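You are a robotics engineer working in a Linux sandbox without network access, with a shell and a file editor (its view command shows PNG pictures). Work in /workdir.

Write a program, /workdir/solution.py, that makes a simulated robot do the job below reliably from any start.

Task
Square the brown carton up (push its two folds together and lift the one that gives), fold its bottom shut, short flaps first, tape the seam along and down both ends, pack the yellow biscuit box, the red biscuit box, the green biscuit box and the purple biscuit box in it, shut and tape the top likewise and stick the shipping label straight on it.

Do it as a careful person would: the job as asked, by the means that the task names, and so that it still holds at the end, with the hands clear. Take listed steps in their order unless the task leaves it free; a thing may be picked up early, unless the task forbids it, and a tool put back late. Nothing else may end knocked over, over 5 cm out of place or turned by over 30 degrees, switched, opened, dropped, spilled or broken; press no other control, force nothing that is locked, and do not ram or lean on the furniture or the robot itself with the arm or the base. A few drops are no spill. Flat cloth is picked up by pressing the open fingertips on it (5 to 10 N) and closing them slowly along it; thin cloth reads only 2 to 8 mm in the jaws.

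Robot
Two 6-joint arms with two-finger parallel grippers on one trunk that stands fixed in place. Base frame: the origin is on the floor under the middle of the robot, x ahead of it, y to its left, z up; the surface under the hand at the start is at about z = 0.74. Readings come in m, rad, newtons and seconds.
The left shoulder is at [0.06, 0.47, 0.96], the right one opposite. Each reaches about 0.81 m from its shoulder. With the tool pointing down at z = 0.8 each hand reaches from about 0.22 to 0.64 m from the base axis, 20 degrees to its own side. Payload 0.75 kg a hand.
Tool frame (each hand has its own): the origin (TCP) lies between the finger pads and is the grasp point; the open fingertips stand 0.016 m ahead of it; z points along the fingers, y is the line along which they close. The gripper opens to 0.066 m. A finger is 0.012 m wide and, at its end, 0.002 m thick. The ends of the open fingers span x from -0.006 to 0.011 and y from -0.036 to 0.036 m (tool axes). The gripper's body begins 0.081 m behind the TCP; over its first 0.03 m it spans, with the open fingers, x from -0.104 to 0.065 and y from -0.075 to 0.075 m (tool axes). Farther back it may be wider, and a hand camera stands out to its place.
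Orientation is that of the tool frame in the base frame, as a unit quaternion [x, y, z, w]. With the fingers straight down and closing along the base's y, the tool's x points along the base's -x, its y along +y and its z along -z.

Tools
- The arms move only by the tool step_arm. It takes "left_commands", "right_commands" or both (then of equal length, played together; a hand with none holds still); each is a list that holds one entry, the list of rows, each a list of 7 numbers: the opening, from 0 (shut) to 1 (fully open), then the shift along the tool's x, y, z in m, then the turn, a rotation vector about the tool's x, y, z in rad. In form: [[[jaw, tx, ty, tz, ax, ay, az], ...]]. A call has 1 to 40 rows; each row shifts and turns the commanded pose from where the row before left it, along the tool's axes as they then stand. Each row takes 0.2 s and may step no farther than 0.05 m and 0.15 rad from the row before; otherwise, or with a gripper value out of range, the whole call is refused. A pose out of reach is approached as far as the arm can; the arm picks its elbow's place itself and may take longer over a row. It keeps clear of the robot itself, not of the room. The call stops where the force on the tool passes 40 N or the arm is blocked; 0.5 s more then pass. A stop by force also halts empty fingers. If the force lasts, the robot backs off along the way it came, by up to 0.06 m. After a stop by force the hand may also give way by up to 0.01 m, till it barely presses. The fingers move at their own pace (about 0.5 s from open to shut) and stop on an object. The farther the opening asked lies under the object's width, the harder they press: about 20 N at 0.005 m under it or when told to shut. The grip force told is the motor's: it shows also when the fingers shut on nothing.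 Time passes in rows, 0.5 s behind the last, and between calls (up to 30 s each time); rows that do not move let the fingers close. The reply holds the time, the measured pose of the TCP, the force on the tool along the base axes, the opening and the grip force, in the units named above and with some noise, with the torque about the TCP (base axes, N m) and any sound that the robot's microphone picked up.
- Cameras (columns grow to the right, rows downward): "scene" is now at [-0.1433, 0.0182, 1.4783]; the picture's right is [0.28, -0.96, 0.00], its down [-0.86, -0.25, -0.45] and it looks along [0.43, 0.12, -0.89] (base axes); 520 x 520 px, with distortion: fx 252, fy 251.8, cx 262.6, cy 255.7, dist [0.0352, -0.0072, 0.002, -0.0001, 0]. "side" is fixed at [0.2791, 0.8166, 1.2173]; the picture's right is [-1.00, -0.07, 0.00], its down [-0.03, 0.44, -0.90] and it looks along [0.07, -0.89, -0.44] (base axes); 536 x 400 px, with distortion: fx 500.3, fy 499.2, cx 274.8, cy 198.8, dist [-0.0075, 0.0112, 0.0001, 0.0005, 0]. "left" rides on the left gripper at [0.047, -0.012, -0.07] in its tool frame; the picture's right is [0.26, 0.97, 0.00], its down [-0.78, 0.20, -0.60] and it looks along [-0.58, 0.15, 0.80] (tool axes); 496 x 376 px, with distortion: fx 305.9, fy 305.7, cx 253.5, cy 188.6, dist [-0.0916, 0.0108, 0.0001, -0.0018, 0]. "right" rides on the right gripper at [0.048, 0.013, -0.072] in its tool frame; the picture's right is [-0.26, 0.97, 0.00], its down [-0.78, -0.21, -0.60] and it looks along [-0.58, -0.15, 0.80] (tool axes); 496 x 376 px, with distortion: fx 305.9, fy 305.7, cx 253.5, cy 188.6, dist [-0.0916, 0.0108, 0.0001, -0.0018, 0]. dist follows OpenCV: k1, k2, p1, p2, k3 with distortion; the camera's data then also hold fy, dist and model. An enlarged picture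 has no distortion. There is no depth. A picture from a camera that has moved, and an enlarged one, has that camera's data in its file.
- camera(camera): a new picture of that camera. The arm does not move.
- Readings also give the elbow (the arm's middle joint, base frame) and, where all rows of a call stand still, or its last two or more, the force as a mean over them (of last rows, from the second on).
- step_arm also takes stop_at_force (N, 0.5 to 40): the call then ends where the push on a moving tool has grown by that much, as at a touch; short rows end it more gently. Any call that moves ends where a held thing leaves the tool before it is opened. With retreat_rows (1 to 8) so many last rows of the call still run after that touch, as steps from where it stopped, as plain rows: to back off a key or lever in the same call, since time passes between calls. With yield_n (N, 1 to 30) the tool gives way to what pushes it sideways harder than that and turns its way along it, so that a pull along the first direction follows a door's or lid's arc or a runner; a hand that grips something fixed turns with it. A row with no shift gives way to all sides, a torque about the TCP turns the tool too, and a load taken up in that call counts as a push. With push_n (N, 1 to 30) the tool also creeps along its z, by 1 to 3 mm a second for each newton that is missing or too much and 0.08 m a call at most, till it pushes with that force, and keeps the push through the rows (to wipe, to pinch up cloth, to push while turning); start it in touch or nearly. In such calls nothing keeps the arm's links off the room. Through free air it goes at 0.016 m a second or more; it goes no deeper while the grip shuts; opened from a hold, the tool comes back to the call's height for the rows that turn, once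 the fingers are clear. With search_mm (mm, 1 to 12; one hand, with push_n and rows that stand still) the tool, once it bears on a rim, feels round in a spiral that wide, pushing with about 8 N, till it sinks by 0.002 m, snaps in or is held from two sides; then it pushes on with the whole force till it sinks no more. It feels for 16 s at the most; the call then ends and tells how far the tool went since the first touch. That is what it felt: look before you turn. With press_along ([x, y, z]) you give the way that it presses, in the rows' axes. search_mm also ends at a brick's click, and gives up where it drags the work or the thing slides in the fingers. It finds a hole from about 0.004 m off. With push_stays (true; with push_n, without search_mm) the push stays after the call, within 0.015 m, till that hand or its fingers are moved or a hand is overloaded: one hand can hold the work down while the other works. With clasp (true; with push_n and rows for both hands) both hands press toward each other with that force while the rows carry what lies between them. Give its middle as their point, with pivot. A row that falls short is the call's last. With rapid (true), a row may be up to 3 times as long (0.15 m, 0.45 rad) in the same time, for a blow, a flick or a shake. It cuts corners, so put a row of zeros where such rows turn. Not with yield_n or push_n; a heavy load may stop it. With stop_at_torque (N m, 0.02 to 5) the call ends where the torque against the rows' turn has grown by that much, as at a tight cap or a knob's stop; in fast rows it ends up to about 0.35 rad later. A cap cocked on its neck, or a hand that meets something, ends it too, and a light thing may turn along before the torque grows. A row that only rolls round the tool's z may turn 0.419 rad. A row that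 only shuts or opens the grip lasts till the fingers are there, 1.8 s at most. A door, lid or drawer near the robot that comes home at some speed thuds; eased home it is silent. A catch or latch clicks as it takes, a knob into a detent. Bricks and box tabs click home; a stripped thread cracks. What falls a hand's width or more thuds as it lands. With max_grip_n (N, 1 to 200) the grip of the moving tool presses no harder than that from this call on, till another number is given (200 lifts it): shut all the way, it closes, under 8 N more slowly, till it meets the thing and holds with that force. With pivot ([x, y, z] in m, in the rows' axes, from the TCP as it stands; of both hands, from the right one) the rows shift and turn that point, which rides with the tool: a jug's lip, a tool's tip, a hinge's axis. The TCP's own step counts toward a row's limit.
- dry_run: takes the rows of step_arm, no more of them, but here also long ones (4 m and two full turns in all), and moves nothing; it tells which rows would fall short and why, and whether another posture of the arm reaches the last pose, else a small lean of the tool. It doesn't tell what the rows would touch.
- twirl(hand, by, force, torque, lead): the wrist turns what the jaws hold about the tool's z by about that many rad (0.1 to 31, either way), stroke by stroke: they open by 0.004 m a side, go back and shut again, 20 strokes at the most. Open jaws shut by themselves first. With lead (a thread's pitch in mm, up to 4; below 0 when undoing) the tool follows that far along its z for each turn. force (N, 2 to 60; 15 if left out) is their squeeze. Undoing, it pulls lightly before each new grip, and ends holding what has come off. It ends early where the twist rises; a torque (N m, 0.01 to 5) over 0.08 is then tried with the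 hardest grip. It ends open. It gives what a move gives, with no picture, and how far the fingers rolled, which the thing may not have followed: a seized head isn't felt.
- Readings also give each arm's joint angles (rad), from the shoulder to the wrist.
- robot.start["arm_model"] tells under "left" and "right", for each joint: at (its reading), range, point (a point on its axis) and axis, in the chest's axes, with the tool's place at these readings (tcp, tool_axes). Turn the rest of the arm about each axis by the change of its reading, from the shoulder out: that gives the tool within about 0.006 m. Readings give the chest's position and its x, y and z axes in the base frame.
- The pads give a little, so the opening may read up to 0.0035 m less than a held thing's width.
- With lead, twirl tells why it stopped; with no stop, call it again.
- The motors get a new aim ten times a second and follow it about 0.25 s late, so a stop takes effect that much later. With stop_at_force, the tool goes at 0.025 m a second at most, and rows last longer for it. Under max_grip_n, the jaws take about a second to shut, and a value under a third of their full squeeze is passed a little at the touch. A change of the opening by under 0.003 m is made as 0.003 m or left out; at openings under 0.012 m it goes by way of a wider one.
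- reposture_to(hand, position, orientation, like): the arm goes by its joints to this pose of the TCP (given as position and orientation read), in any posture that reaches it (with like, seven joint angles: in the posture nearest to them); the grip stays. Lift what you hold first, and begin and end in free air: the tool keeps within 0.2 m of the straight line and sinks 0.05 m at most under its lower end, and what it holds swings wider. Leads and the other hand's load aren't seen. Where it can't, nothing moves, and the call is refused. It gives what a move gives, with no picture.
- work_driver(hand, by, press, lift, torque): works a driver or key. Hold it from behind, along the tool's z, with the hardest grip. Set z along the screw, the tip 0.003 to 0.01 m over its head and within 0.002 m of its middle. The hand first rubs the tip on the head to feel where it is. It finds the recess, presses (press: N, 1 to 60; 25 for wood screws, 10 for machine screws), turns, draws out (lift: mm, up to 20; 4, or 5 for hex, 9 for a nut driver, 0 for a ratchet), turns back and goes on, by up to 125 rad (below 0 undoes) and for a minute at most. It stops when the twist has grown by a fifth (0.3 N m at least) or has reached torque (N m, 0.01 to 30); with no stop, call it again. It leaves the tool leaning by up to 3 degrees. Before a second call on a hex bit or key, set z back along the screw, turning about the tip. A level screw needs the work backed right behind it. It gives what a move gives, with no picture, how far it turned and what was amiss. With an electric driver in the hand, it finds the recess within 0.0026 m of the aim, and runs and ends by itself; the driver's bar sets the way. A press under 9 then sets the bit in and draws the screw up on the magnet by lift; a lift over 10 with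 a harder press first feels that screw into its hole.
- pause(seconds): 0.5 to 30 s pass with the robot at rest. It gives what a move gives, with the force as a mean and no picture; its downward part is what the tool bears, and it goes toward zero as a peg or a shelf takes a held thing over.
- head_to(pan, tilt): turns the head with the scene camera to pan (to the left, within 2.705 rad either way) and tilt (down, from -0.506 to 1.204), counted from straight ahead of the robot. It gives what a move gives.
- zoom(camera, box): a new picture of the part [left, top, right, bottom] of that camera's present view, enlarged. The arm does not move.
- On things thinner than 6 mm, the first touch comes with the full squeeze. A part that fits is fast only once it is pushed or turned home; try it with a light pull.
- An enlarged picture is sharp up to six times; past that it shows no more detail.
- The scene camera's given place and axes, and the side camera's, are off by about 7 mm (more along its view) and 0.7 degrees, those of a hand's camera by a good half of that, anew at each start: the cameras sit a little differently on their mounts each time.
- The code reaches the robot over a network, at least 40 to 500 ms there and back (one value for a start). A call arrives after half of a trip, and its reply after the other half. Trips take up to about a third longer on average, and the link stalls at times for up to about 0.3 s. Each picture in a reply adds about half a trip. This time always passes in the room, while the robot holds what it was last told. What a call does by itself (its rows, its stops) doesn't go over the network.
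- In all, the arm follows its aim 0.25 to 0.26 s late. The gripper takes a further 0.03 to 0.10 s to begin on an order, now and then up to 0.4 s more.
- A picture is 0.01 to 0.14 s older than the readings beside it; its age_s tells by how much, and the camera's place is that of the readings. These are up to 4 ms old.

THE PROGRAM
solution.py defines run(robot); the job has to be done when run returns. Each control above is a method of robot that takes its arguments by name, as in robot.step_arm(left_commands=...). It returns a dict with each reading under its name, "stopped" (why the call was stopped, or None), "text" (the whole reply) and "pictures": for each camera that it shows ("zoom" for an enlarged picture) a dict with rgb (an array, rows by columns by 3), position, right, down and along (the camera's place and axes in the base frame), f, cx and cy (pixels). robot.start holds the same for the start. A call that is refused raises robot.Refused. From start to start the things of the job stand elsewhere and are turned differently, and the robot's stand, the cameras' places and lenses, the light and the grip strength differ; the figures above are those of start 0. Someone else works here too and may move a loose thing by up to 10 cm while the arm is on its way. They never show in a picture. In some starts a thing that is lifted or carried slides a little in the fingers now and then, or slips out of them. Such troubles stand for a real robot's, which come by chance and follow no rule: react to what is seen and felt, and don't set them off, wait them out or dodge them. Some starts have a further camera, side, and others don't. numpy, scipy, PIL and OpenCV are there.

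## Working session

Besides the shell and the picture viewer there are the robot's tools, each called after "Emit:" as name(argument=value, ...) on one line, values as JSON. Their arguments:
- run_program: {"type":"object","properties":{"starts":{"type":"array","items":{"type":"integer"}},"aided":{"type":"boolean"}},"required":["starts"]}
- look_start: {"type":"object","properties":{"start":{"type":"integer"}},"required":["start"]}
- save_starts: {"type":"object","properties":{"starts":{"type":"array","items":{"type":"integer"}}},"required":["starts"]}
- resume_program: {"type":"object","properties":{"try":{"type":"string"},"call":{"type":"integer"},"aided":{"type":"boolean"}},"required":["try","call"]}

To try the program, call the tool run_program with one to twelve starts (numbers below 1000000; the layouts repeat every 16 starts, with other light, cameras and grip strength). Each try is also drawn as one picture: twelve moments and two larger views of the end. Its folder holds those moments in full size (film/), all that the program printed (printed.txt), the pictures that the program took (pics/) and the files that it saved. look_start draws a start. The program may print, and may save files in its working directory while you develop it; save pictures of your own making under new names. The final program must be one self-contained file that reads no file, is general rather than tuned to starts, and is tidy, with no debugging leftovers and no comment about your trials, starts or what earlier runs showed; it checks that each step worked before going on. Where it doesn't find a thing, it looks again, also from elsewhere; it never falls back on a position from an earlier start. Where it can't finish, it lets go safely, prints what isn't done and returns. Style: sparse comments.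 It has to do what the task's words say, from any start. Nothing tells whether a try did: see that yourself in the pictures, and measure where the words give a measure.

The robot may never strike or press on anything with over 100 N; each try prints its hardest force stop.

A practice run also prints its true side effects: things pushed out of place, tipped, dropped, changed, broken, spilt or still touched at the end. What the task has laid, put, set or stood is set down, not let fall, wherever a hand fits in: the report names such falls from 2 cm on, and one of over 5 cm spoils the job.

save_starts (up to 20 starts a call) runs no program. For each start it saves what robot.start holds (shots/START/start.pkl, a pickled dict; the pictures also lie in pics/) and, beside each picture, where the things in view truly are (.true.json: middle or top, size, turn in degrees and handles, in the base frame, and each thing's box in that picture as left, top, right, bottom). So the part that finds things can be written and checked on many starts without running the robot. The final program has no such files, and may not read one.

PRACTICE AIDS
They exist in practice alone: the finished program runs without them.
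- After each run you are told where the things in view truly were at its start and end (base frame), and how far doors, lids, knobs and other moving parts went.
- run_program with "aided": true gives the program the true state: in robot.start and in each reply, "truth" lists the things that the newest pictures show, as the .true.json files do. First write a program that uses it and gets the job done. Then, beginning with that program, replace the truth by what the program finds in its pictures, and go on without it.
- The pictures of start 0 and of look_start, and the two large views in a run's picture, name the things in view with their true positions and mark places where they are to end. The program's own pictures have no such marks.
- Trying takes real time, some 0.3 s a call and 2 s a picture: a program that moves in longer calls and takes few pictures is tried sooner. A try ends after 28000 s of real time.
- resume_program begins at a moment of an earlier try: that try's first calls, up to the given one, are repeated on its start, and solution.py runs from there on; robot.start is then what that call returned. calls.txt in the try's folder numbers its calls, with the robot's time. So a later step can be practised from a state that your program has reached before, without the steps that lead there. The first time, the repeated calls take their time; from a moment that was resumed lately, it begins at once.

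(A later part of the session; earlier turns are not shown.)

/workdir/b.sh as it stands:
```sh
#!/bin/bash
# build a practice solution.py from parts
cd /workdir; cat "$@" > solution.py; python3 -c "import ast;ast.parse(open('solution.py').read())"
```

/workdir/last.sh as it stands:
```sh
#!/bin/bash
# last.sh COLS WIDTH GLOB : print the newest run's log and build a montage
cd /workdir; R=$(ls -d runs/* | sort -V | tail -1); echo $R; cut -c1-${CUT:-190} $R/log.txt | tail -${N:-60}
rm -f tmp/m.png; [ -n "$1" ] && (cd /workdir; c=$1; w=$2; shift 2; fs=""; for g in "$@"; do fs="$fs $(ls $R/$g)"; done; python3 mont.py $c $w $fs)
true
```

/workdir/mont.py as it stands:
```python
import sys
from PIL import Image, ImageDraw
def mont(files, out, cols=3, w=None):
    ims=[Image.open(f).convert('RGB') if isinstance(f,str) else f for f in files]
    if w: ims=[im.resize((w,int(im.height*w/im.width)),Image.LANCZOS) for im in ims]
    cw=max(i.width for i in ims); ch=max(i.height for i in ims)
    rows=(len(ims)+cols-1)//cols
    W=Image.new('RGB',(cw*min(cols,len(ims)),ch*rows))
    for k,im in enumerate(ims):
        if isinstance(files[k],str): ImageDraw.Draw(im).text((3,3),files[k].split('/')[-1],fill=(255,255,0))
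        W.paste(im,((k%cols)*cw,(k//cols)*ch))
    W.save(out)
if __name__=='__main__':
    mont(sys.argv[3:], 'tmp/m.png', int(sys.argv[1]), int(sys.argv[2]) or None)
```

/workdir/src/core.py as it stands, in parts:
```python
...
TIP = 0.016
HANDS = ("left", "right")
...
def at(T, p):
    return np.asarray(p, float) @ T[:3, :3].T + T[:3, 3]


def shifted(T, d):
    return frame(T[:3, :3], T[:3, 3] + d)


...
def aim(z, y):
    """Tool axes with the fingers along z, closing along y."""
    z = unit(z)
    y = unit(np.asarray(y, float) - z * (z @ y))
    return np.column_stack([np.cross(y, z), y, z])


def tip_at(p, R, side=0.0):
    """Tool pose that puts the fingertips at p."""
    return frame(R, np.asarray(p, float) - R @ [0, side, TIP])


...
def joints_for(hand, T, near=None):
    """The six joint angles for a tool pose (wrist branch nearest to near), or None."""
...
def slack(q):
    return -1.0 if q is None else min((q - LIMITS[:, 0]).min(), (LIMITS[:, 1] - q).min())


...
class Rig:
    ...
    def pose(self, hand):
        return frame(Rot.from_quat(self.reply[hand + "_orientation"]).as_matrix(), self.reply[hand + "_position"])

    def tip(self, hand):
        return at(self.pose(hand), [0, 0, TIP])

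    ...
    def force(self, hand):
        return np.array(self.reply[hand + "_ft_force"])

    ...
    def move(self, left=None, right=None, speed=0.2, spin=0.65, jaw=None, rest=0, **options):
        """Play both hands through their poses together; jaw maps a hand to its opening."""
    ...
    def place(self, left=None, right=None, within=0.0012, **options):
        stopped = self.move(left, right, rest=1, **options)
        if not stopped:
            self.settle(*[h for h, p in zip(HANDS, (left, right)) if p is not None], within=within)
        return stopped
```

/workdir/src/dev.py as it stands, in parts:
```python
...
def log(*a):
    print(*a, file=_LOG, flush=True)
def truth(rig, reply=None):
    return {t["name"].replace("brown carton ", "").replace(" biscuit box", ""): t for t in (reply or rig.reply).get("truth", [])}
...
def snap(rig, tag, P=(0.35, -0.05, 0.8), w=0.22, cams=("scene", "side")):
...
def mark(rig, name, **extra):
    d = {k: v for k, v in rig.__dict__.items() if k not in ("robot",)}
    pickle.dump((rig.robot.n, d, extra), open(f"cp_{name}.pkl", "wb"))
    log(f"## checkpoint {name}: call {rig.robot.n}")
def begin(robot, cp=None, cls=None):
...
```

View /workdir/tmp/m.png

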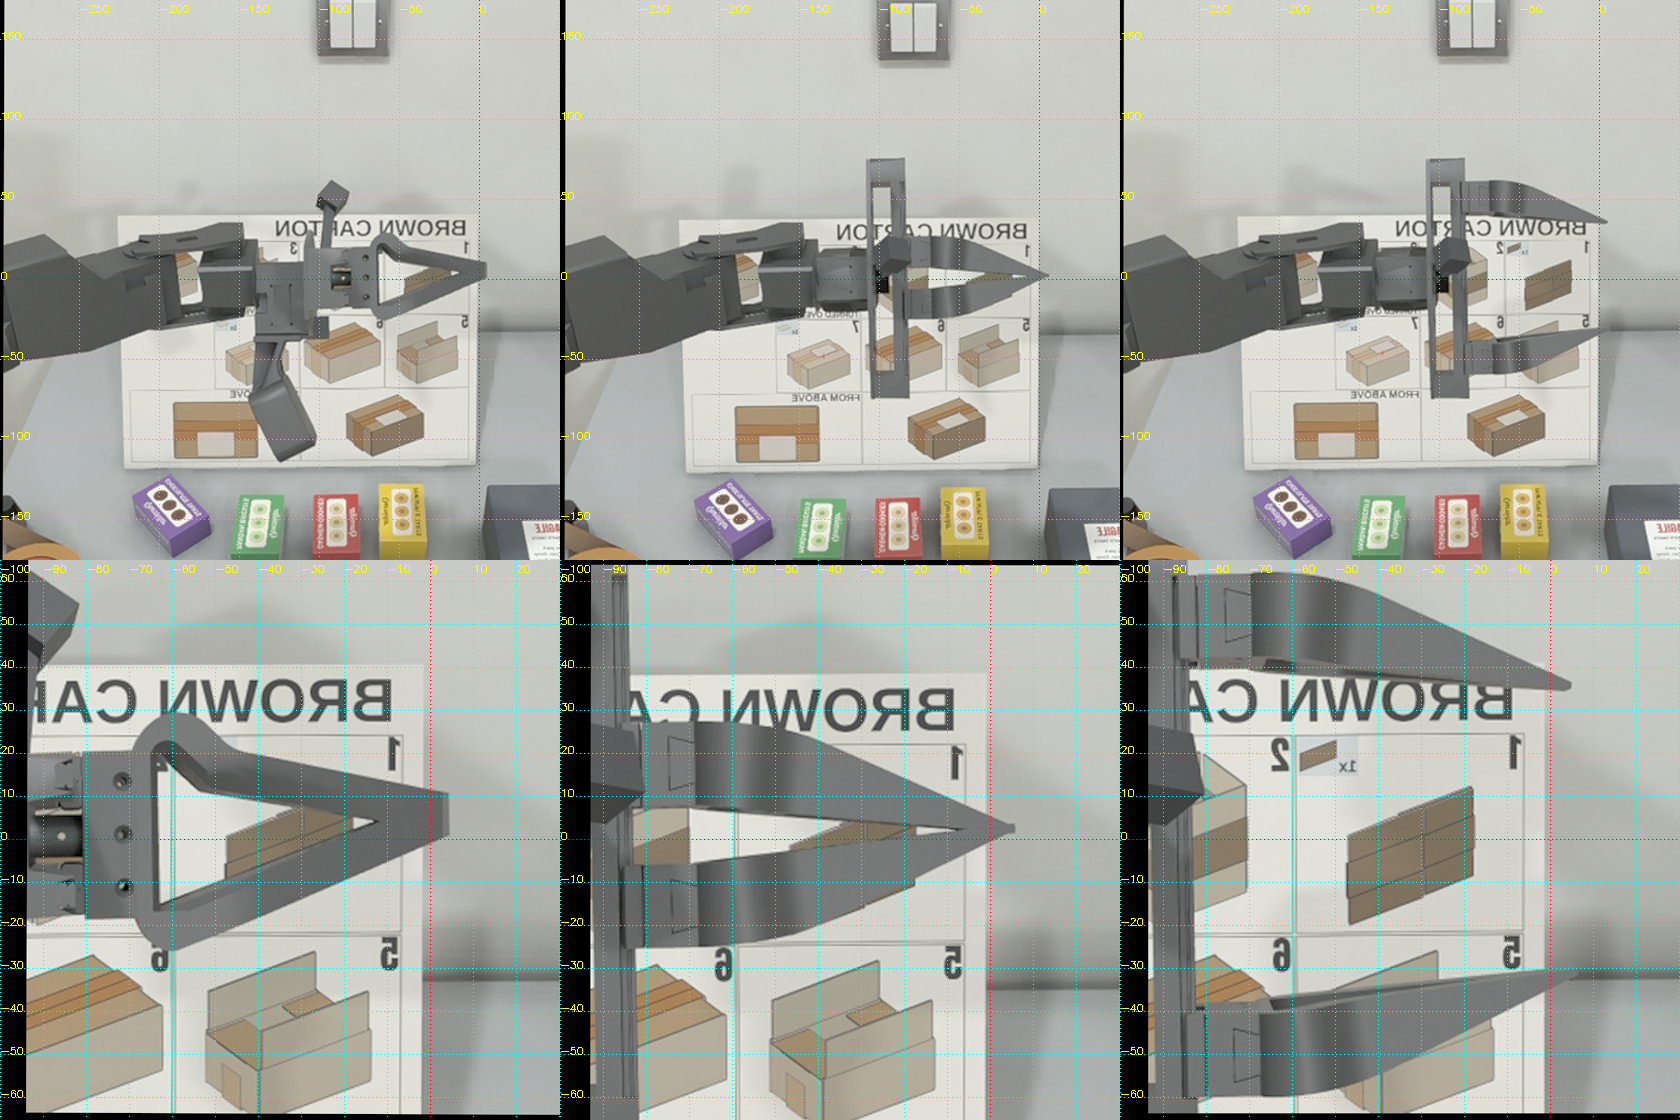

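```bash
cd /workdir
cat > src/exp.py <<'EOF'
def short(rig, tag):
    t = truth(rig); c = t.get("brown carton", {})
    log(tag, *[rig.tip(h) for h in HANDS], rig.force("left"), rig.force("right"), c.get("centre"), c.get("yaw"), c.get("tilt"), "wall", [t[k]["now"] for k in ("right wall", "left wall") if k in t][:1], {k[0]+k.split()[1][0]: v["now"] for k, v in t.items() if k.endswith("flap") and abs(v["now"]) > 1})
def run(robot):
    rig, _ = begin(robot)
    rig.reply = rig.robot.head_to(pan=-0.08, tilt=0.95)
    rig.reply = rig.robot.camera(camera="scene")
    RD = aim([0, 0.0, -1], [0, 1, 0])
    rig.place(right=tip_at([0.33, -0.085, 0.79], RD), jaw={"right": 1.0})
    rig.move(right=tip_at([0.33, -0.085, 0.741], RD), speed=0.05, rest=1); short(rig, "down")
    rig.move(right=tip_at([0.305, -0.055, 0.741], RD), speed=0.05, rest=1); short(rig, "drag")
    rig.move(right=tip_at([0.305, -0.055, 0.8], RD), speed=0.1, rest=1); short(rig, "up")
    c = np.array(truth(rig)["brown carton"]["centre"]); x, y = c[:2]
    RL = aim([-0.55, -0.4, -1], [-1, 0, 0.0]); RR = aim([0, 0.55, -1], [-1, 0, 0])
    log(RL, joints_for("left", tip_at([x + 0.13, y + 0.01, 0.74], RL)))
    rig.place(tip_at([x + 0.13, y + 0.01, 0.79], RL), tip_at([x, y - 0.246, 0.79], RR), jaw={"left": 0.0, "right": 0.0})
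    rig.move(tip_at([x + 0.13, y + 0.01, 0.736], RL), tip_at([x, y - 0.246, 0.738], RR), speed=0.04, rest=1); short(rig, "down")
    z0 = rig.tip("left")[2]
    rig.place(tip_at([x + 0.13, y + 0.01, z0 + 0.006], RL), speed=0.03, within=0.0008); short(rig, "hover")
    rig.place(tip_at([x + 0.104, y + 0.01, z0 + 0.006], RL), speed=0.02); short(rig, "push")
    rig.move(tip_at([x + 0.1, y + 0.01, z0 - 0.008], RL), speed=0.02, rest=1); short(rig, "press")
    snap(rig, "press", P=(x + 0.11, y, 0.75), w=0.08, cams=("left", "side", "scene"))
    mark(rig, "press", x=x, y=y)
    rig.move(right=tip_at([x, y - 0.228, 0.74], RR), speed=0.03, rest=1); short(rig, "in")
    for th in (6, 12, 20, 30, 45):
        p = [x, y - 0.1 - 0.127 * np.cos(np.radians(th)), 0.738 + 0.127 * np.sin(np.radians(th))]
        rig.move(right=tip_at(p, RR), speed=0.04, rest=1); short(rig, f"{th}")
    snap(rig, "lift", w=0.25)
    mark(rig, "lift", x=x, y=y)
EOF
./b.sh src/core.py src/dev.py src/exp.py
```

```text
(no output)
```

Emit:
run_program(starts=[3], aided=true)

```text
start 3: the program crashed; ended at 15 s after 11 calls; force stops 0; side effects: none; picture: runs/014_start3/film.png
truly, at the start (base frame, m): brown carton middle [0.33, 0.002, 0.742], turned -90.0 degrees; yellow biscuit box middle [0.529, 0.051, 0.756], turned -179.0 degrees; brown carton inside top [0.29, 0.002, 0.811], turned -90.0 degrees; red biscuit box middle [0.515, -0.021, 0.756], turned -1.0 degrees; green biscuit box middle [0.515, -0.105, 0.756], turned 1.0 degrees; purple biscuit box middle [0.541, -0.204, 0.756], turned 139.0 degrees; shipping label middle [0.433, 0.2, 0.815], turned -90.0 degrees; brown carton back wall middle [0.33, -0.132, 0.75], turned to 178.0 degrees (shut 90.0, open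 0.0); brown carton right wall middle [0.33, -0.165, 0.744], turned to 2.0 degrees (shut 90.0, open 0.0); brown carton back bottom flap middle [0.25, -0.132, 0.75], turned to 0.0 degrees (shut 90.0, open 0.0); brown carton back top flap middle [0.41, -0.132, 0.75], turned to 0.0 degrees (shut 90.0, open 0.0); brown carton right bottom flap middle [0.254, -0.165, 0.744], turned to -0.0 degrees (shut 90.0, open 0.0); brown carton right top flap middle [0.406, -0.165, 0.744], turned to -0.0 degrees (shut 90.0, open 0.0); brown carton left bottom flap middle [0.254, 0.035, 0.748], turned to 0.0 degrees (shut 90.0, open 0.0); brown carton front bottom flap middle [0.25, 0.002, 0.742], turned to 0.0 degrees (shut 90.0, open 0.0); red tape gun middle [0.383, -0.327, 0.769], turned 0.0 degrees
truly, at the end (base frame, m): brown carton middle [0.319, 0.031, 0.742], turned -92.0 degrees; yellow biscuit box middle [0.529, 0.051, 0.756], turned -179.0 degrees; brown carton inside top [0.279, 0.033, 0.811], turned -92.0 degrees; red biscuit box middle [0.515, -0.021, 0.756], turned -1.0 degrees; green biscuit box middle [0.515, -0.105, 0.756], turned 1.0 degrees; purple biscuit box middle [0.541, -0.204, 0.756], turned 139.0 degrees; shipping label middle [0.433, 0.2, 0.815], turned -90.0 degrees; brown carton left top flap middle [0.396, 0.062, 0.748], turned to 0.0 degrees (shut 90.0, open 0.0); brown carton front top flap middle [0.399, 0.029, 0.742], turned to 0.1 degrees (shut 90.0, open 0.0); brown carton right wall middle [0.313, -0.136, 0.744], turned to 2.0 degrees (shut 90.0, open 0.0); brown carton right top flap middle [0.39, -0.138, 0.744], turned to 0.0 degrees (shut 90.0, open 0.0); brown carton back wall middle [0.314, -0.103, 0.75], turned to 178.0 degrees (shut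 90.0, open 0.0); brown carton left wall middle [0.32, 0.064, 0.748], turned to 2.0 degrees (shut 90.0, open 0.0); red tape gun middle [0.383, -0.327, 0.769], turned 0.0 degrees; brown carton right bottom flap middle [0.237, -0.134, 0.744], turned to 0.0 degrees (shut 90.0, open 0.0); brown carton back top flap middle [0.394, -0.106, 0.75], turned to 0.0 degrees (shut 90.0, open 0.0)
truly, parts that move: brown carton back wall turns from 90 (shut) to 0 (open) degrees: 178 at the start, 178 to 178 on the way, 178 at the end; brown carton right wall turns from 90 (shut) to 0 (open) degrees: 2 at the start, 2 to 2 on the way, 2 at the end; brown carton back bottom flap turns from 90 (shut) to 0 (open) degrees: 0 at the start, 0 to 0 on the way, 0 at the end; brown carton back top flap turns from 90 (shut) to 0 (open) degrees: 0 at the start, 0 to 0 on the way, 0 at the end; brown carton right bottom flap turns from 90 (shut) to 0 (open) degrees: -0 at the start, -0 to -0 on the way, 0 at the end; brown carton right top flap turns from 90 (shut) to 0 (open) degrees: -0 at the start, -0 to -0 on the way, 0 at the end; brown carton left bottom flap turns from 90 (shut) to 0 (open) degrees: 0 at the start, 0 to 0 on the way, 0 at the end; brown carton front bottom flap turns from 90 (shut) to 0 (open) degrees: 0 at the start, 0 to 0.1 on the way, 0.1 at the end
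Traceback (most recent call last):
  File "solution.py", line 326, in run
    rig.move(tip_at([x + 0.13, y + 0.01, 0.736], RL), tip_at([x, y - 0.246, 0.738], RR), speed=0.04, rest=1); short(rig, "down")
    ~~~~~~~~^^^^^^^^^^^^^^^^^^^^^^^^^^^^^^^^^^^^^^^^^^^^^^^^^^^^^^^^^^^^^^^^^^^^^^^^^^^^^^^^^^^^^^^^^^^^^^^^
  File "solution.py", line 223, in move
    raise Failed(f"the {h} hand cannot reach {np.round(T[:3, 3], 2)}")
<run_path>.Failed: the left hand cannot reach [0.46 0.05 0.75]
```

```bash
cd /workdir && N=40 ./last.sh 3 500 's0*'
```

```text
runs/014_start3
down [0.2734 0.0963 1.0508] [ 0.3286 -0.0827  0.7548] [ 0.8 -1.5  1.2] [-5.1 -8.3 26. ] [0.331, 0.003, 0.742] -90.0 0 wall [2.0] {}
drag [0.2734 0.0963 1.0508] [ 0.3228 -0.056   0.7557] [ 0.5 -0.6  0.7] [ -0.2 -11.6  18.5] [0.327, 0.029, 0.743] -91.0 1 wall [2.0] {}
up [0.2734 0.0963 1.0508] [ 0.3016 -0.0546  0.7985] [ 1.2 -1.9  1. ] [ 0.4  3.  -5. ] [0.319, 0.031, 0.742] -92.0 0 wall [2.0] {}
[[ 0.     -0.8906 -0.4548]
 [-0.9285  0.1689 -0.3308]
 [ 0.3714  0.4223 -0.8269]] [0.6333 1.4164 0.2494 0.5681 1.6625 2.1106]ls: cannot access 'runs/014_start3/s0*': No such file or directory
Traceback (most recent call last):
  File "/workdir/mont.py", line 14, in <module>
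    mont(sys.argv[3:], 'tmp/m.png', int(sys.argv[1]), int(sys.argv[2]) or None)
    ~~~~^^^^^^^^^^^^^^^^^^^^^^^^^^^^^^^^^^^^^^^^^^^^^^^^^^^^^^^^^^^^^^^^^^^^^^^
  File "/workdir/mont.py", line 6, in mont
    cw=max(i.width for i in ims); ch=max(i.height for i in ims)
ValueError: max() iterable argument is empty
```

View /workdir/tmp/m.png

```text
The path /workdir/tmp/m.png does not exist. Please provide a valid path.
```

```bash
cd /workdir
cat > tmp/reach.py <<'EOF'
exec(open('src/core.py').read())
def xmax(hand,y,z,d,yy):
    best=None
    for x in np.arange(0.15,0.7,0.005):
        if slack(joints_for(hand,tip_at([x,y,z],aim(d,yy))))>0.02: best=x
    return best
for z in (0.742,0.83,0.9,0.97):
  print('z',z)
  for d in ([0,0,-1],[0,-0.4,-1],[0,-1,-1],[-0.42,0,-1],[-0.45,-0.4,-1],[-0.6,-1,-1],[0.4,-0.4,-1],[0,-1,-0.2]):
    print('  ',d,[ (None if (m:=xmax('left',y,z,d,[1,0.1,0])) is None else round(m,3)) for y in (-0.15,-0.1,-0.05,0,0.05,0.1,0.2)])
EOF
python3 tmp/reach.py | sed 's/np.float64//g'
```

```text
z 0.742
   [0, 0, -1] [None, (0.235), (0.35), (0.425), (0.48), (0.525), (0.59)]
   [0, -0.4, -1] [(0.305), (0.39), (0.455), (0.505), (0.545), (0.575), (0.62)]
   [0, -1, -1] [(0.395), (0.455), (0.505), (0.54), (0.57), (0.59), (0.625)]
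   [-0.42, 0, -1] [None, None, (0.26), (0.335), (0.39), (0.435), (0.5)]
   [-0.45, -0.4, -1] [(0.195), (0.29), (0.36), (0.41), (0.45), (0.485), (0.53)]
   [-0.6, -1, -1] [(0.285), (0.35), (0.4), (0.44), (0.47), (0.495), (0.53)]
   [0.4, -0.4, -1] [(0.36), (0.455), (0.52), (0.57), (0.61), (0.645), (0.69)]
   [0, -1, -0.2] [(0.34), (0.4), (0.445), (0.48), (0.51), (0.53), (0.55)]
z 0.83
   [0, 0, -1] [None, (0.245), (0.355), (0.43), (0.485), (0.53), (0.595)]
   [0, -0.4, -1] [(0.32), (0.405), (0.465), (0.515), (0.555), (0.585), (0.63)]
   [0, -1, -1] [(0.435), (0.49), (0.53), (0.565), (0.595), (0.615), (0.645)]
   [-0.42, 0, -1] [None, (0.165), (0.275), (0.35), (0.405), (0.45), (0.51)]
   [-0.45, -0.4, -1] [(0.225), (0.315), (0.38), (0.425), (0.465), (0.5), (0.545)]
   [-0.6, -1, -1] [(0.33), (0.39), (0.435), (0.475), (0.5), (0.525), (0.555)]
   [0.4, -0.4, -1] [(0.385), (0.475), (0.535), (0.585), (0.625), (0.655), (0.695)]
   [0, -1, -0.2] [(0.45), (0.495), (0.535), (0.56), (0.585), (0.6), (0.62)]
z 0.9
   [0, 0, -1] [None, (0.19), (0.325), (0.405), (0.465), (0.51), (0.575)]
   [0, -0.4, -1] [(0.295), (0.385), (0.45), (0.5), (0.54), (0.57), (0.615)]
   [0, -1, -1] [(0.43), (0.485), (0.53), (0.565), (0.595), (0.615), (0.645)]
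   [-0.42, 0, -1] [None, None, (0.25), (0.33), (0.39), (0.435), (0.5)]
   [-0.45, -0.4, -1] [(0.205), (0.3), (0.365), (0.415), (0.455), (0.49), (0.535)]
   [-0.6, -1, -1] [(0.335), (0.39), (0.44), (0.475), (0.505), (0.53), (0.56)]
   [0.4, -0.4, -1] [(0.365), (0.46), (0.525), (0.575), (0.615), (0.645), (0.69)]
   [0, -1, -0.2] [(0.485), (0.53), (0.565), (0.59), (0.615), (0.63), (0.65)]
z 0.97
   [0, 0, -1] [None, None, (0.27), (0.365), (0.43), (0.48), (0.55)]
   [0, -0.4, -1] [(0.235), (0.345), (0.415), (0.47), (0.515), (0.545), (0.595)]
   [0, -1, -1] [(0.405), (0.465), (0.51), (0.545), (0.575), (0.6), (0.63)]
   [-0.42, 0, -1] [None, None, (0.205), (0.295), (0.36), (0.405), (0.47)]
   [-0.45, -0.4, -1] [(0.15), (0.265), (0.335), (0.39), (0.43), (0.465), (0.515)]
   [-0.6, -1, -1] [(0.31), (0.375), (0.42), (0.46), (0.49), (0.515), (0.545)]
   [0.4, -0.4, -1] [(0.31), (0.42), (0.495), (0.545), (0.59), (0.625), (0.67)]
   [0, -1, -0.2] [(0.5), (0.54), (0.575), (0.6), (0.62), (0.64), (0.655)]
```

```bash
cd /workdir
cat > src/exp.py <<'EOF'
def short(rig, tag):
    t = truth(rig); c = t.get("brown carton", {})
    log(tag, *[rig.tip(h) for h in HANDS], rig.force("left"), rig.force("right"), c.get("centre"), c.get("yaw"), c.get("tilt"), "wall", [t[k]["now"] for k in ("right wall", "left wall") if k in t][:1], {k[0]+k.split()[1][0]: v["now"] for k, v in t.items() if k.endswith("flap") and abs(v["now"]) > 1})
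def wall(rig):
    t = truth(rig)
    return [t[k]["now"] for k in ("right wall", "left wall") if k in t][0]
def run(robot):
    rig, _ = begin(robot)
    rig.reply = rig.robot.head_to(pan=-0.08, tilt=0.95)
    rig.reply = rig.robot.camera(camera="scene")
    RL = aim([0, -0.25, -1], [0, 1, 0]); RR = aim([0, 0.25, -1], [0, 1, 0])
    L = lambda x, y, z: tip_at([x, y, z], RL, 0.033)
    R = lambda x, y, z: tip_at([x, y, z], RR, -0.033)
    tl = lambda: at(rig.pose("left"), [0, 0.033, TIP]); tr = lambda: at(rig.pose("right"), [0, -0.033, TIP])
    for hl, hr in ((0.003, 0.0077), (0.002, 0.009), (0.003, 0.0065)):
        x, y = truth(rig)["brown carton"]["centre"][:2]
        a, c = y + 0.1, y - 0.234
        rig.place(L(x, a + 0.012, 0.77), R(x, c - 0.012, 0.77), jaw={"left": 1.0, "right": 1.0})
        rig.move(L(x, a + 0.012, 0.738), R(x, c - 0.012, 0.738), speed=0.04, rest=1)
        zl, zr = tl()[2], tr()[2]; log("table", tl(), tr(), rig.force("left"), rig.force("right"))
        rig.place(L(x, a + 0.01, zl + hl), R(x, c - 0.01, zr + hr), speed=0.03, within=0.0007)
        for d in (-0.001, 0.004, 0.01, 0.016, 0.022, 0.028):
            s = rig.move(L(x, a - d, zl + hl), R(x, c + d, zr + hr), speed=0.03, rest=1)
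            log(hl, hr, d, tl() - [0, 0, zl], tr() - [0, 0, zr], rig.force("left"), rig.force("right"), wall(rig), s)
            if s or wall(rig) > 4: break
        if wall(rig) > 4: break
        rig.move(L(x, a + 0.012, zl + hl), R(x, c - 0.012, zr + hr), speed=0.05)
    snap(rig, "end", w=0.25)
    mark(rig, "end", x=x, y=y)
EOF
./b.sh src/core.py src/dev.py src/exp.py
```

```text
(no output)
```

Emit:
run_program(starts=[3], aided=true)

```text
start 3: the program ran to its end; ended at 55 s after 53 calls; force stops 0; side effects: none; picture: runs/015_start3/film.png
truly, at the start (base frame, m): brown carton middle [0.33, 0.002, 0.742], turned -90.0 degrees; yellow biscuit box middle [0.529, 0.051, 0.756], turned -179.0 degrees; brown carton inside top [0.29, 0.002, 0.811], turned -90.0 degrees; red biscuit box middle [0.515, -0.021, 0.756], turned -1.0 degrees; green biscuit box middle [0.515, -0.105, 0.756], turned 1.0 degrees; purple biscuit box middle [0.541, -0.204, 0.756], turned 139.0 degrees; shipping label middle [0.433, 0.2, 0.815], turned -90.0 degrees; brown carton back wall middle [0.33, -0.132, 0.75], turned to 178.0 degrees (shut 90.0, open 0.0); brown carton right wall middle [0.33, -0.165, 0.744], turned to 2.0 degrees (shut 90.0, open 0.0); brown carton back bottom flap middle [0.25, -0.132, 0.75], turned to 0.0 degrees (shut 90.0, open 0.0); brown carton back top flap middle [0.41, -0.132, 0.75], turned to 0.0 degrees (shut 90.0, open 0.0); brown carton right bottom flap middle [0.254, -0.165, 0.744], turned to -0.0 degrees (shut 90.0, open 0.0); brown carton right top flap middle [0.406, -0.165, 0.744], turned to -0.0 degrees (shut 90.0, open 0.0); brown carton left bottom flap middle [0.254, 0.035, 0.748], turned to 0.0 degrees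 (shut 90.0, open 0.0); brown carton front bottom flap middle [0.25, 0.002, 0.742], turned to 0.0 degrees (shut 90.0, open 0.0); red tape gun middle [0.383, -0.327, 0.769], turned 0.0 degrees
truly, at the end (base frame, m): brown carton middle [0.331, -0.003, 0.742], turned -90.0 degrees; yellow biscuit box middle [0.529, 0.051, 0.756], turned -179.0 degrees; brown carton inside top [0.291, -0.003, 0.811], turned -90.0 degrees; red biscuit box middle [0.515, -0.021, 0.756], turned -1.0 degrees; green biscuit box middle [0.515, -0.105, 0.756], turned 1.0 degrees; purple biscuit box middle [0.541, -0.204, 0.756], turned 139.0 degrees; shipping label middle [0.433, 0.2, 0.815], turned -90.0 degrees; brown carton left wall middle [0.331, 0.03, 0.748], turned to 2.0 degrees (shut 90.0, open 0.0); brown carton right wall middle [0.331, -0.171, 0.744], turned to 2.0 degrees (shut 90.0, open 0.0); brown carton back wall middle [0.331, -0.138, 0.75], turned to 178.0 degrees (shut 90.0, open 0.0); brown carton left bottom flap middle [0.255, 0.029, 0.748], turned to 0.0 degrees (shut 90.0, open 0.0); brown carton right bottom flap middle [0.255, -0.171, 0.744], turned to 0.0 degrees (shut 90.0, open 0.0); brown carton left top flap middle [0.407, 0.03, 0.748], turned to 0.0 degrees (shut 90.0, open 0.0); brown carton right top flap middle [0.408, -0.17, 0.744], turned to 0.0 degrees (shut 90.0, open 0.0); brown carton back bottom flap middle [0.251, -0.138, 0.75], turned to 0.0 degrees (shut 90.0, open 0.0); brown carton back top flap middle [0.411, -0.138, 0.75], turned to 0.0 degrees (shut 90.0, open 0.0)
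truly, parts that move: brown carton back wall turns from 90 (shut) to 0 (open) degrees: 178 at the start, 178 to 178 on the way, 178 at the end; brown carton right wall turns from 90 (shut) to 0 (open) degrees: 2 at the start, 2 to 2 on the way, 2 at the end; brown carton back bottom flap turns from 90 (shut) to 0 (open) degrees: 0 at the start, 0 to 0 on the way, 0 at the end; brown carton back top flap turns from 90 (shut) to 0 (open) degrees: 0 at the start, 0 to 0 on the way, 0 at the end; brown carton right bottom flap turns from 90 (shut) to 0 (open) degrees: -0 at the start, -0 to -0 on the way, 0 at the end; brown carton right top flap turns from 90 (shut) to 0 (open) degrees: -0 at the start, -0 to -0 on the way, 0 at the end; brown carton left bottom flap turns from 90 (shut) to 0 (open) degrees: 0 at the start, 0 to 0 on the way, 0 at the end; brown carton front bottom flap turns from 90 (shut) to 0 (open) degrees: 0 at the start, 0 to 0.1 on the way, 0.1 at the end
```

```bash
cd /workdir && N=40 ./last.sh 3 500 's0*'
```

```text
runs/015_start3
table [0.3292 0.1142 0.7388] [ 0.3298 -0.2433  0.741 ] [-0.1 -1.2  4.5] [-1.1 -0.5 12.6]
0.003 0.0077 -0.001 [0.3298 0.1041 0.0022] [ 0.329  -0.2345  0.0081] [-4.1  6.8  2.5] [-4.1 -5.3  3.6] 2.0 None
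0.003 0.0077 0.004 [0.3303 0.1014 0.0015] [ 0.3294 -0.2314  0.0079] [-4.7  8.5  2.5] [-4.5 -5.4  3.8] 2.0 None
0.003 0.0077 0.01 [0.3312 0.101  0.0007] [ 0.3304 -0.2316  0.0072] [-5.9 14.2  5.4] [ -5.9 -11.4   5.7] 2.0 None
0.003 0.0077 0.016 [ 0.3329  0.1002 -0.0002] [ 0.3311 -0.2312  0.0045] [-6.6 16.6  5.7] [ -5.5 -14.9   5.8] 2.0 None
0.003 0.0077 0.022 [ 0.3338  0.0997 -0.0003] [ 0.3318 -0.2313  0.0039] [-9.  23.7 12.4] [ -8.1 -20.5   7.3] 2.0 None
0.003 0.0077 0.028 [ 0.335   0.0994 -0.0001] [ 0.3328 -0.2317  0.0032] [-13.6  29.3  15.6] [ -8.8 -23.7  10.8] 2.0 None
table [0.3286 0.1127 0.7385] [ 0.3284 -0.2454  0.7411] [-1.5  3.   8.4] [-0.8 -1.2 14.2]
0.002 0.009 -0.001 [0.3291 0.1028 0.0016] [ 0.3298 -0.2366  0.008 ] [-4.5  7.   3.4] [-4.3 -5.4  2.5] 2.0 None
0.002 0.009 0.004 [0.3306 0.1    0.0006] [ 0.3298 -0.2331  0.0078] [-2.9  7.8  2.4] [-4.8 -6.4  3.2] 2.0 None
0.002 0.009 0.01 [0.3311 0.0997 0.0002] [ 0.3301 -0.2327  0.0079] [-6.8 14.2  6.7] [ -5.3 -10.7   5.5] 2.0 None
0.002 0.009 0.016 [0.332  0.0992 0.0001] [ 0.3308 -0.2331  0.005 ] [-8.9 18.3  9.5] [ -5.9 -15.1   6.8] 2.0 None
0.002 0.009 0.022 [ 0.3337  0.0981 -0.0001] [ 0.3325 -0.233   0.0032] [-9.8 24.7 15.2] [ -7.4 -20.8   7.9] 2.0 None
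0.002 0.009 0.028 [0.3342 0.0979 0.0001] [ 0.3334 -0.2331  0.0032] [-13.5  31.4  18.2] [-10.1 -24.3   9. ] 2.0 None
table [0.3269 0.11   0.7384] [ 0.3284 -0.2464  0.7411] [0.  0.6 6. ] [ 0.  -2.  12.7]
0.003 0.0065 -0.001 [0.3297 0.1005 0.0033] [ 0.3291 -0.2362  0.0069] [-3.3  6.7  3. ] [-4.3 -4.7  1.9] 2.0 None
0.003 0.0065 0.004 [0.331  0.0984 0.003 ] [ 0.3294 -0.2341  0.0066] [-5.2  8.8  3.5] [-4.8 -7.3  1.6] 2.0 None
0.003 0.0065 0.01 [0.332  0.0983 0.0023] [ 0.3302 -0.2339  0.0055] [-7.4 14.2  6.2] [ -6.2 -11.5   6.2] 2.0 None
0.003 0.0065 0.016 [0.3332 0.0978 0.0024] [ 0.3308 -0.2341  0.0046] [-9.2 21.4 10.6] [ -7.8 -17.4   8.3] 2.0 None
0.003 0.0065 0.022 [0.3347 0.0975 0.0025] [ 0.3322 -0.2345  0.002 ] [-11.5  25.5  16. ] [ -7.8 -21.7   6.8] 2.0 None
0.003 0.0065 0.028 [0.3374 0.0964 0.0021] [ 0.3331 -0.235   0.001 ] [-12.8  31.8  18.4] [ -9.5 -25.3   7.3] 2.0 None
## checkpoint end: call 53
```

```bash
cd /workdir && python3 - <<'EOF'
s=open('src/exp.py').read()
a=s.index("        for d in (-0.001"); b=s.index("    snap(rig")
s=s[:a]+'''        for d, up in ((-0.001, 0), (0.004, 0), (0.007, 0.008), (0.01, 0.02), (0.018, 0.025), (0.026, 0.03), (0.032, 0.035)):
            s = rig.move(L(x, a - d, zl + hl + max(0, d) * 0.2), R(x, c + d, zr + hr + up), speed=0.03, rest=1)
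            log(hl, hr, d, tl() - [0, 0, zl], tr() - [0, 0, zr], rig.force("left"), rig.force("right"), wall(rig), truth(rig)["brown carton"]["centre"], s)
            if s or wall(rig) > 4: break
        if wall(rig) > 4: break
        rig.move(L(x, a - 0.004, zl + hl), R(x, c + 0.004, zr + hr), speed=0.05)
        rig.move(L(x, a + 0.012, zl + hl), R(x, c - 0.012, zr + hr), speed=0.05)
'''+s[b:]
s=s.replace("((0.003, 0.0077), (0.002, 0.009), (0.003, 0.0065))","((0.003, 0.0077), (0.002, 0.009), (0.003, 0.0065), (0.001, 0.0105))")
open('src/exp.py','w').write(s)
EOF
./b.sh src/core.py src/dev.py src/exp.py
```

```text
(no output)
```

Emit:
run_program(starts=[3], aided=true)

```text
start 3: the program ran to its end; ended at 18 s after 19 calls; force stops 0; side effects: parcel is still touched; parcel right is still touched; parcel back is still touched; parcel left is still touched; picture: runs/016_start3/film.png
truly, at the start (base frame, m): brown carton middle [0.33, 0.002, 0.742], turned -90.0 degrees; yellow biscuit box middle [0.529, 0.051, 0.756], turned -179.0 degrees; brown carton inside top [0.29, 0.002, 0.811], turned -90.0 degrees; red biscuit box middle [0.515, -0.021, 0.756], turned -1.0 degrees; green biscuit box middle [0.515, -0.105, 0.756], turned 1.0 degrees; purple biscuit box middle [0.541, -0.204, 0.756], turned 139.0 degrees; shipping label middle [0.433, 0.2, 0.815], turned -90.0 degrees; brown carton back wall middle [0.33, -0.132, 0.75], turned to 178.0 degrees (shut 90.0, open 0.0); brown carton right wall middle [0.33, -0.165, 0.744], turned to 2.0 degrees (shut 90.0, open 0.0); brown carton back bottom flap middle [0.25, -0.132, 0.75], turned to 0.0 degrees (shut 90.0, open 0.0); brown carton back top flap middle [0.41, -0.132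, 0.75], turned to 0.0 degrees (shut 90.0, open 0.0); brown carton right bottom flap middle [0.254, -0.165, 0.744], turned to -0.0 degrees (shut 90.0, open 0.0); brown carton right top flap middle [0.406, -0.165, 0.744], turned to -0.0 degrees (shut 90.0, open 0.0); brown carton left bottom flap middle [0.254, 0.035, 0.748], turned to 0.0 degrees (shut 90.0, open 0.0); brown carton front bottom flap middle [0.25, 0.002, 0.742], turned to 0.0 degrees (shut 90.0, open 0.0); red tape gun middle [0.383, -0.327, 0.769], turned 0.0 degrees
truly, at the end (base frame, m): brown carton middle [0.334, -0.003, 0.746], turned -90.0 degrees; yellow biscuit box middle [0.529, 0.051, 0.756], turned -179.0 degrees; brown carton inside top [0.295, 0.0, 0.815], turned -90.0 degrees; red biscuit box middle [0.515, -0.021, 0.756], turned -1.0 degrees; green biscuit box middle [0.515, -0.105, 0.756], turned 1.0 degrees; purple biscuit box middle [0.541, -0.204, 0.756], turned 139.0 degrees; shipping label middle [0.433, 0.2, 0.815], turned -90.0 degrees; brown carton left wall middle [0.334, 0.03, 0.755], turned to 5.4 degrees (shut 90.0, open 0.0); brown carton right wall middle [0.335, -0.17, 0.76], turned to 5.4 degrees (shut 90.0, open 0.0); brown carton back wall middle [0.335, -0.137, 0.769], turned to 174.7 degrees (shut 90.0, open 0.0); brown carton left top flap middle [0.41, 0.031, 0.755], turned to 0.0 degrees (shut 90.0, open 0.0); brown carton left bottom flap middle [0.258, 0.03, 0.755], turned to 0.0 degrees (shut 90.0, open 0.0); brown carton right top flap middle [0.411, -0.17, 0.76], turned to -0.0 degrees (shut 90.0, open 0.0); brown carton right bottom flap middle [0.259, -0.17, 0.76], turned to -0.0 degrees (shut 90.0, open 0.0); brown carton front top flap middle [0.414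, -0.003, 0.746], turned to -0.0 degrees (shut 90.0, open 0.0); brown carton back top flap middle [0.415, -0.136, 0.768], turned to 0.0 degrees (shut 90.0, open 0.0)
truly, parts that move: brown carton back wall turns from 90 (shut) to 0 (open) degrees: 178 at the start, 174.6 to 178 on the way, 174.7 at the end; brown carton right wall turns from 90 (shut) to 0 (open) degrees: 2 at the start, 2 to 5.4 on the way, 5.4 at the end; brown carton back bottom flap turns from 90 (shut) to 0 (open) degrees: 0 at the start, 0 to 0 on the way, 0 at the end; brown carton back top flap turns from 90 (shut) to 0 (open) degrees: 0 at the start, 0 to 0 on the way, 0 at the end; brown carton right bottom flap turns from 90 (shut) to 0 (open) degrees: -0 at the start, -0 to -0 on the way, -0 at the end; brown carton right top flap turns from 90 (shut) to 0 (open) degrees: -0 at the start, -0 to -0 on the way, -0 at the end; brown carton left bottom flap turns from 90 (shut) to 0 (open) degrees: 0 at the start, 0 to 0 on the way, 0 at the end; brown carton front bottom flap turns from 90 (shut) to 0 (open) degrees: 0 at the start, 0 to 0 on the way, 0 at the end
```

```bash
cd /workdir && N=40 ./last.sh 3 500 's0*'
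```

```text
runs/016_start3
table [0.3305 0.1142 0.7386] [ 0.3306 -0.2435  0.7408] [ 0.4 -0.8  5.9] [-1.7 -1.2 11.3]
0.003 0.0077 -0.001 [0.3295 0.104  0.0021] [ 0.3293 -0.2342  0.0073] [-4.2  7.5  2.4] [-3.6 -4.6  3.1] 2.0 [0.33, 0.001, 0.742] None
0.003 0.0077 0.004 [0.33   0.1014 0.0013] [ 0.3301 -0.2315  0.0071] [-5.6  9.7  3.2] [-5.6 -6.5  2.5] 2.0 [0.33, -0.001, 0.742] None
0.003 0.0077 0.007 [0.3308 0.1008 0.0014] [ 0.3304 -0.2318  0.0134] [-5.4 10.   2.5] [-0.2 -4.6 -6.5] 2.0 [0.33, -0.001, 0.743] None
0.003 0.0077 0.01 [0.331  0.1005 0.0013] [ 0.3308 -0.2319  0.0239] [-5.4 12.8  4.1] [ 1.  -5.3 -6. ] 2.0 [0.33, -0.001, 0.747] None
0.003 0.0077 0.018 [0.3328 0.1003 0.0011] [ 0.3328 -0.2318  0.0271] [-7.  19.4  5. ] [  0.  -11.2  -5.9] 2.0 [0.332, -0.002, 0.747] None
0.003 0.0077 0.026 [0.3353 0.0989 0.001 ] [ 0.3352 -0.2324  0.0303] [-9.8 24.9  7.7] [ -1.1 -17.5  -5. ] 5.4 [0.334, -0.003, 0.746] None
## checkpoint end: call 19
```

```bash
cd /workdir
python3 - <<'EOF'
s=open('src/exp.py').read()
s=s[:s.index("def run(")]+'''def run(robot):
    rig, e = begin(robot, "016_start3/cp_end.pkl")
    x = 0.334; ya = 0.0985; zl = 0.7392
    RR = aim([0, 0.25, -1], [0, 1, 0])
    R = lambda x, y, z: tip_at([x, y, z], RR, -0.033)
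    tr = lambda: at(rig.pose("right"), [0, -0.033, TIP])
    def arc(th):
        return R(x - 0.003, ya - 0.2 - 0.134 * np.cos(np.radians(th)) + 0.012, 0.744 + 0.134 * np.sin(np.radians(th)))
    def RL(lean): return aim([0, -np.tan(np.radians(lean)), -1], [0, 1, 0])
    rig.move(tip_at([x - 0.002, ya - 0.01, zl + 0.002], RL(30), 0.033), arc(20), speed=0.03, rest=1); short(rig, "20")
    for j in (0.75, 0.5, 0.25, 0.0):
        rig.move(tip_at([x - 0.002, ya - 0.006, zl + 0.001], RL(44), 0.033 * j), jaw={"left": j}, rest=1); short(rig, f"j{j}")
    for th in (30, 45, 60, 75, 85, 95):
        rig.move(right=arc(th), speed=0.05, rest=1); short(rig, th)
    snap(rig, "open", w=0.25)
    mark(rig, "open", x=x, ya=ya)
    for th in (85, 75, 60, 45, 30):
        rig.move(right=shifted(arc(th), [0, -0.02, 0.0]), speed=0.05, rest=1); short(rig, th)
    rig.reply = rig.robot.pause(seconds=3); short(rig, "wait")
    snap(rig, "rel", w=0.25)
'''
open('src/exp.py','w').write(s)
EOF
./b.sh src/core.py src/dev.py src/exp.py
```

```text
(no output)
```

Emit:
resume_program(try="runs/016_start3", call=19, aided=true)

```text
start 3: the program ran to its end; ended at 46 s after 21 calls; force stops 0; side effects: parcel back is still touched; parcel label is still touched; picture: runs/017_start3/film.png
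truly, at the start (base frame, m): brown carton middle [0.33, 0.002, 0.742], turned -90.0 degrees; yellow biscuit box middle [0.529, 0.051, 0.756], turned -179.0 degrees; brown carton inside top [0.29, 0.002, 0.811], turned -90.0 degrees; red biscuit box middle [0.515, -0.021, 0.756], turned -1.0 degrees; green biscuit box middle [0.515, -0.105, 0.756], turned 1.0 degrees; purple biscuit box middle [0.541, -0.204, 0.756], turned 139.0 degrees; shipping label middle [0.433, 0.2, 0.815], turned -90.0 degrees; brown carton back wall middle [0.33, -0.132, 0.75], turned to 178.0 degrees (shut 90.0, open 0.0); brown carton right wall middle [0.33, -0.165, 0.744], turned to 2.0 degrees (shut 90.0, open 0.0); brown carton back bottom flap middle [0.25, -0.132, 0.75], turned to 0.0 degrees (shut 90.0, open 0.0); brown carton back top flap middle [0.41, -0.132, 0.75], turned to 0.0 degrees (shut 90.0, open 0.0); brown carton right bottom flap middle [0.254, -0.165, 0.744], turned to -0.0 degrees (shut 90.0, open 0.0); brown carton right top flap middle [0.406, -0.165, 0.744], turned to -0.0 degrees (shut 90.0, open 0.0); brown carton left bottom flap middle [0.254, 0.035, 0.748], turned to 0.0 degrees (shut 90.0, open 0.0); brown carton front bottom flap middle [0.25, 0.002, 0.742], turned to 0.0 degrees (shut 90.0, open 0.0); red tape gun middle [0.383, -0.327, 0.769], turned 0.0 degrees
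truly, at the end (base frame, m): brown carton middle [0.336, -0.01, 0.742], turned -92.0 degrees; yellow biscuit box middle [0.529, 0.051, 0.756], turned -179.0 degrees; brown carton inside top [0.296, -0.008, 0.811], turned -92.0 degrees; red biscuit box middle [0.515, -0.021, 0.756], turned -1.0 degrees; green biscuit box middle [0.515, -0.105, 0.756], turned 1.0 degrees; purple biscuit box middle [0.541, -0.204, 0.756], turned 139.0 degrees; shipping label middle [0.433, 0.2, 0.815], turned -90.0 degrees; brown carton right wall middle [0.332, -0.165, 0.782], turned to 36.3 degrees (shut 90.0, open 0.0); brown carton left wall middle [0.337, 0.037, 0.785], turned to 36.3 degrees (shut 90.0, open 0.0); brown carton back wall middle [0.333, -0.118, 0.825], turned to 143.7 degrees (shut 90.0, open 0.0); brown carton right top flap middle [0.408, -0.167, 0.782], turned to -0.0 degrees (shut 90.0, open 0.0); brown carton right bottom flap middle [0.256, -0.163, 0.782], turned to -0.0 degrees (shut 90.0, open 0.0); brown carton left top flap middle [0.413, 0.035, 0.785], turned to 0.0 degrees (shut 90.0, open 0.0); brown carton left bottom flap middle [0.261, 0.039, 0.785], turned to -0.0 degrees (shut 90.0, open 0.0); brown carton back top flap middle [0.413, -0.12, 0.825], turned to 0.0 degrees (shut 90.0, open 0.0); brown carton back bottom flap middle [0.253, -0.116, 0.825], turned to -0.0 degrees (shut 90.0, open 0.0)
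truly, parts that move: brown carton back wall turns from 90 (shut) to 0 (open) degrees: 178 at the start, 83.8 to 178 on the way, 143.7 at the end; brown carton right wall turns from 90 (shut) to 0 (open) degrees: 2 at the start, 2 to 96.2 on the way, 36.3 at the end; brown carton back bottom flap turns from 90 (shut) to 0 (open) degrees: 0 at the start, 0 to 0 on the way, -0 at the end; brown carton back top flap turns from 90 (shut) to 0 (open) degrees: 0 at the start, 0 to 0 on the way, 0 at the end; brown carton right bottom flap turns from 90 (shut) to 0 (open) degrees: -0 at the start, -0 to -0 on the way, -0 at the end; brown carton right top flap turns from 90 (shut) to 0 (open) degrees: -0 at the start, -0 to -0 on the way, -0 at the end; brown carton left bottom flap turns from 90 (shut) to 0 (open) degrees: 0 at the start, 0 to 0 on the way, -0 at the end; brown carton front bottom flap turns from 90 (shut) to 0 (open) degrees: 0 at the start, 0 to 0 on the way, 0 at the end
```

```bash
cd /workdir && N=40 ./last.sh 2 600 's0*'
```

```text
runs/017_start3
20 [0.3349 0.0672 0.7546] [ 0.3362 -0.1978  0.7938] [ 3.5  2.5 -1.2] [ 6.  -1.9 -4.6] [0.336, -0.005, 0.744] -90.0 1 wall [15.3] {}
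j0.75 [0.3334 0.0777 0.757 ] [ 0.3341 -0.1966  0.794 ] [2.1 1.7 4.6] [ 3.6 -2.6 -4.4] [0.336, -0.003, 0.745] -90.0 2 wall [13.5] {}
j0.5 [0.3342 0.0828 0.7514] [ 0.3343 -0.197   0.794 ] [0.9 3.  6. ] [ 3.3 -3.1 -4.8] [0.337, -0.004, 0.744] -91.0 1 wall [14.8] {}
j0.25 [0.3341 0.0868 0.7477] [ 0.3347 -0.1976  0.7941] [-0.3  2.   7.8] [ 2.4 -3.2 -3.8] [0.337, -0.005, 0.744] -91.0 1 wall [17.2] {}
j0.0 [0.3331 0.0889 0.7471] [ 0.3351 -0.1988  0.7941] [-1.2  2.5 14.2] [ 3.5 -4.  -3.9] [0.336, -0.006, 0.744] -90.0 1 wall [16.8] {}
30 [0.3333 0.09   0.7464] [ 0.3362 -0.191   0.8145] [-1.8  3.3 14.6] [  0.  -10.1  -3.5] [0.337, -0.008, 0.742] -90.0 0 wall [27.9] {}
45 [0.3335 0.0899 0.7471] [ 0.3394 -0.1696  0.8455] [-3.4  5.  15.7] [ -1.2 -10.6   0.9] [0.337, -0.008, 0.742] -90.0 0 wall [43.9] {}
60 [0.3337 0.0906 0.7472] [ 0.342  -0.1384  0.8706] [-2.2  6.7 15.9] [ -5.7 -15.3  11.5] [0.339, -0.009, 0.742] -89.0 0 wall [61.2] {}
75 [0.3339 0.0908 0.7473] [ 0.3419 -0.0993  0.8861] [-4.   5.1 15.2] [ -4.3 -10.1   7.7] [0.339, -0.01, 0.742] -89.0 0 wall [79.9] {}
85 [0.3341 0.0908 0.7469] [ 0.3405 -0.0756  0.8892] [-4.5  4.7 12.2] [-3.1 -8.4  5.3] [0.339, -0.012, 0.742] -90.0 0 wall [90.5] {}
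95 [0.3349 0.091  0.7469] [ 0.3406 -0.0629  0.8875] [-2.5  6.  12.3] [-10.6 -22.   10.8] [0.339, -0.013, 0.742] -90.0 0 wall [96.2] {}
## checkpoint open: call 32
85 [0.3352 0.0901 0.7476] [ 0.3362 -0.093   0.8878] [-3.2  4.1 12.1] [6.2 6.3 2.6] [0.337, -0.012, 0.742] -91.0 0 wall [83.3] {}
75 [0.3352 0.09   0.7477] [ 0.335  -0.1151  0.8825] [-3.2  3.  12.8] [5.6 6.3 0.4] [0.337, -0.011, 0.742] -91.0 0 wall [73.3] {}
60 [0.3353 0.0899 0.7477] [ 0.332  -0.1469  0.867 ] [-3.1  4.1 12. ] [ 5.1  8.  -2. ] [0.336, -0.01, 0.742] -91.0 0 wall [57.8] {}
45 [0.3353 0.0898 0.7478] [ 0.3315 -0.1731  0.8465] [-3.4  2.5 10.7] [ 5.5  6.7 -2.6] [0.336, -0.01, 0.742] -91.0 0 wall [43.6] {}
30 [0.3353 0.0897 0.7478] [ 0.3314 -0.1946  0.821 ] [-3.   2.3 11.6] [0.3 0.5 3.3] [0.336, -0.01, 0.742] -91.0 0 wall [36.9] {}
wait [0.3353 0.0896 0.7477] [ 0.3311 -0.1953  0.82  ] [-1.9  2.1 11.6] [-0.7  1.2  3.3] [0.336, -0.01, 0.742] -91.0 0 wall [36.3] {}
```

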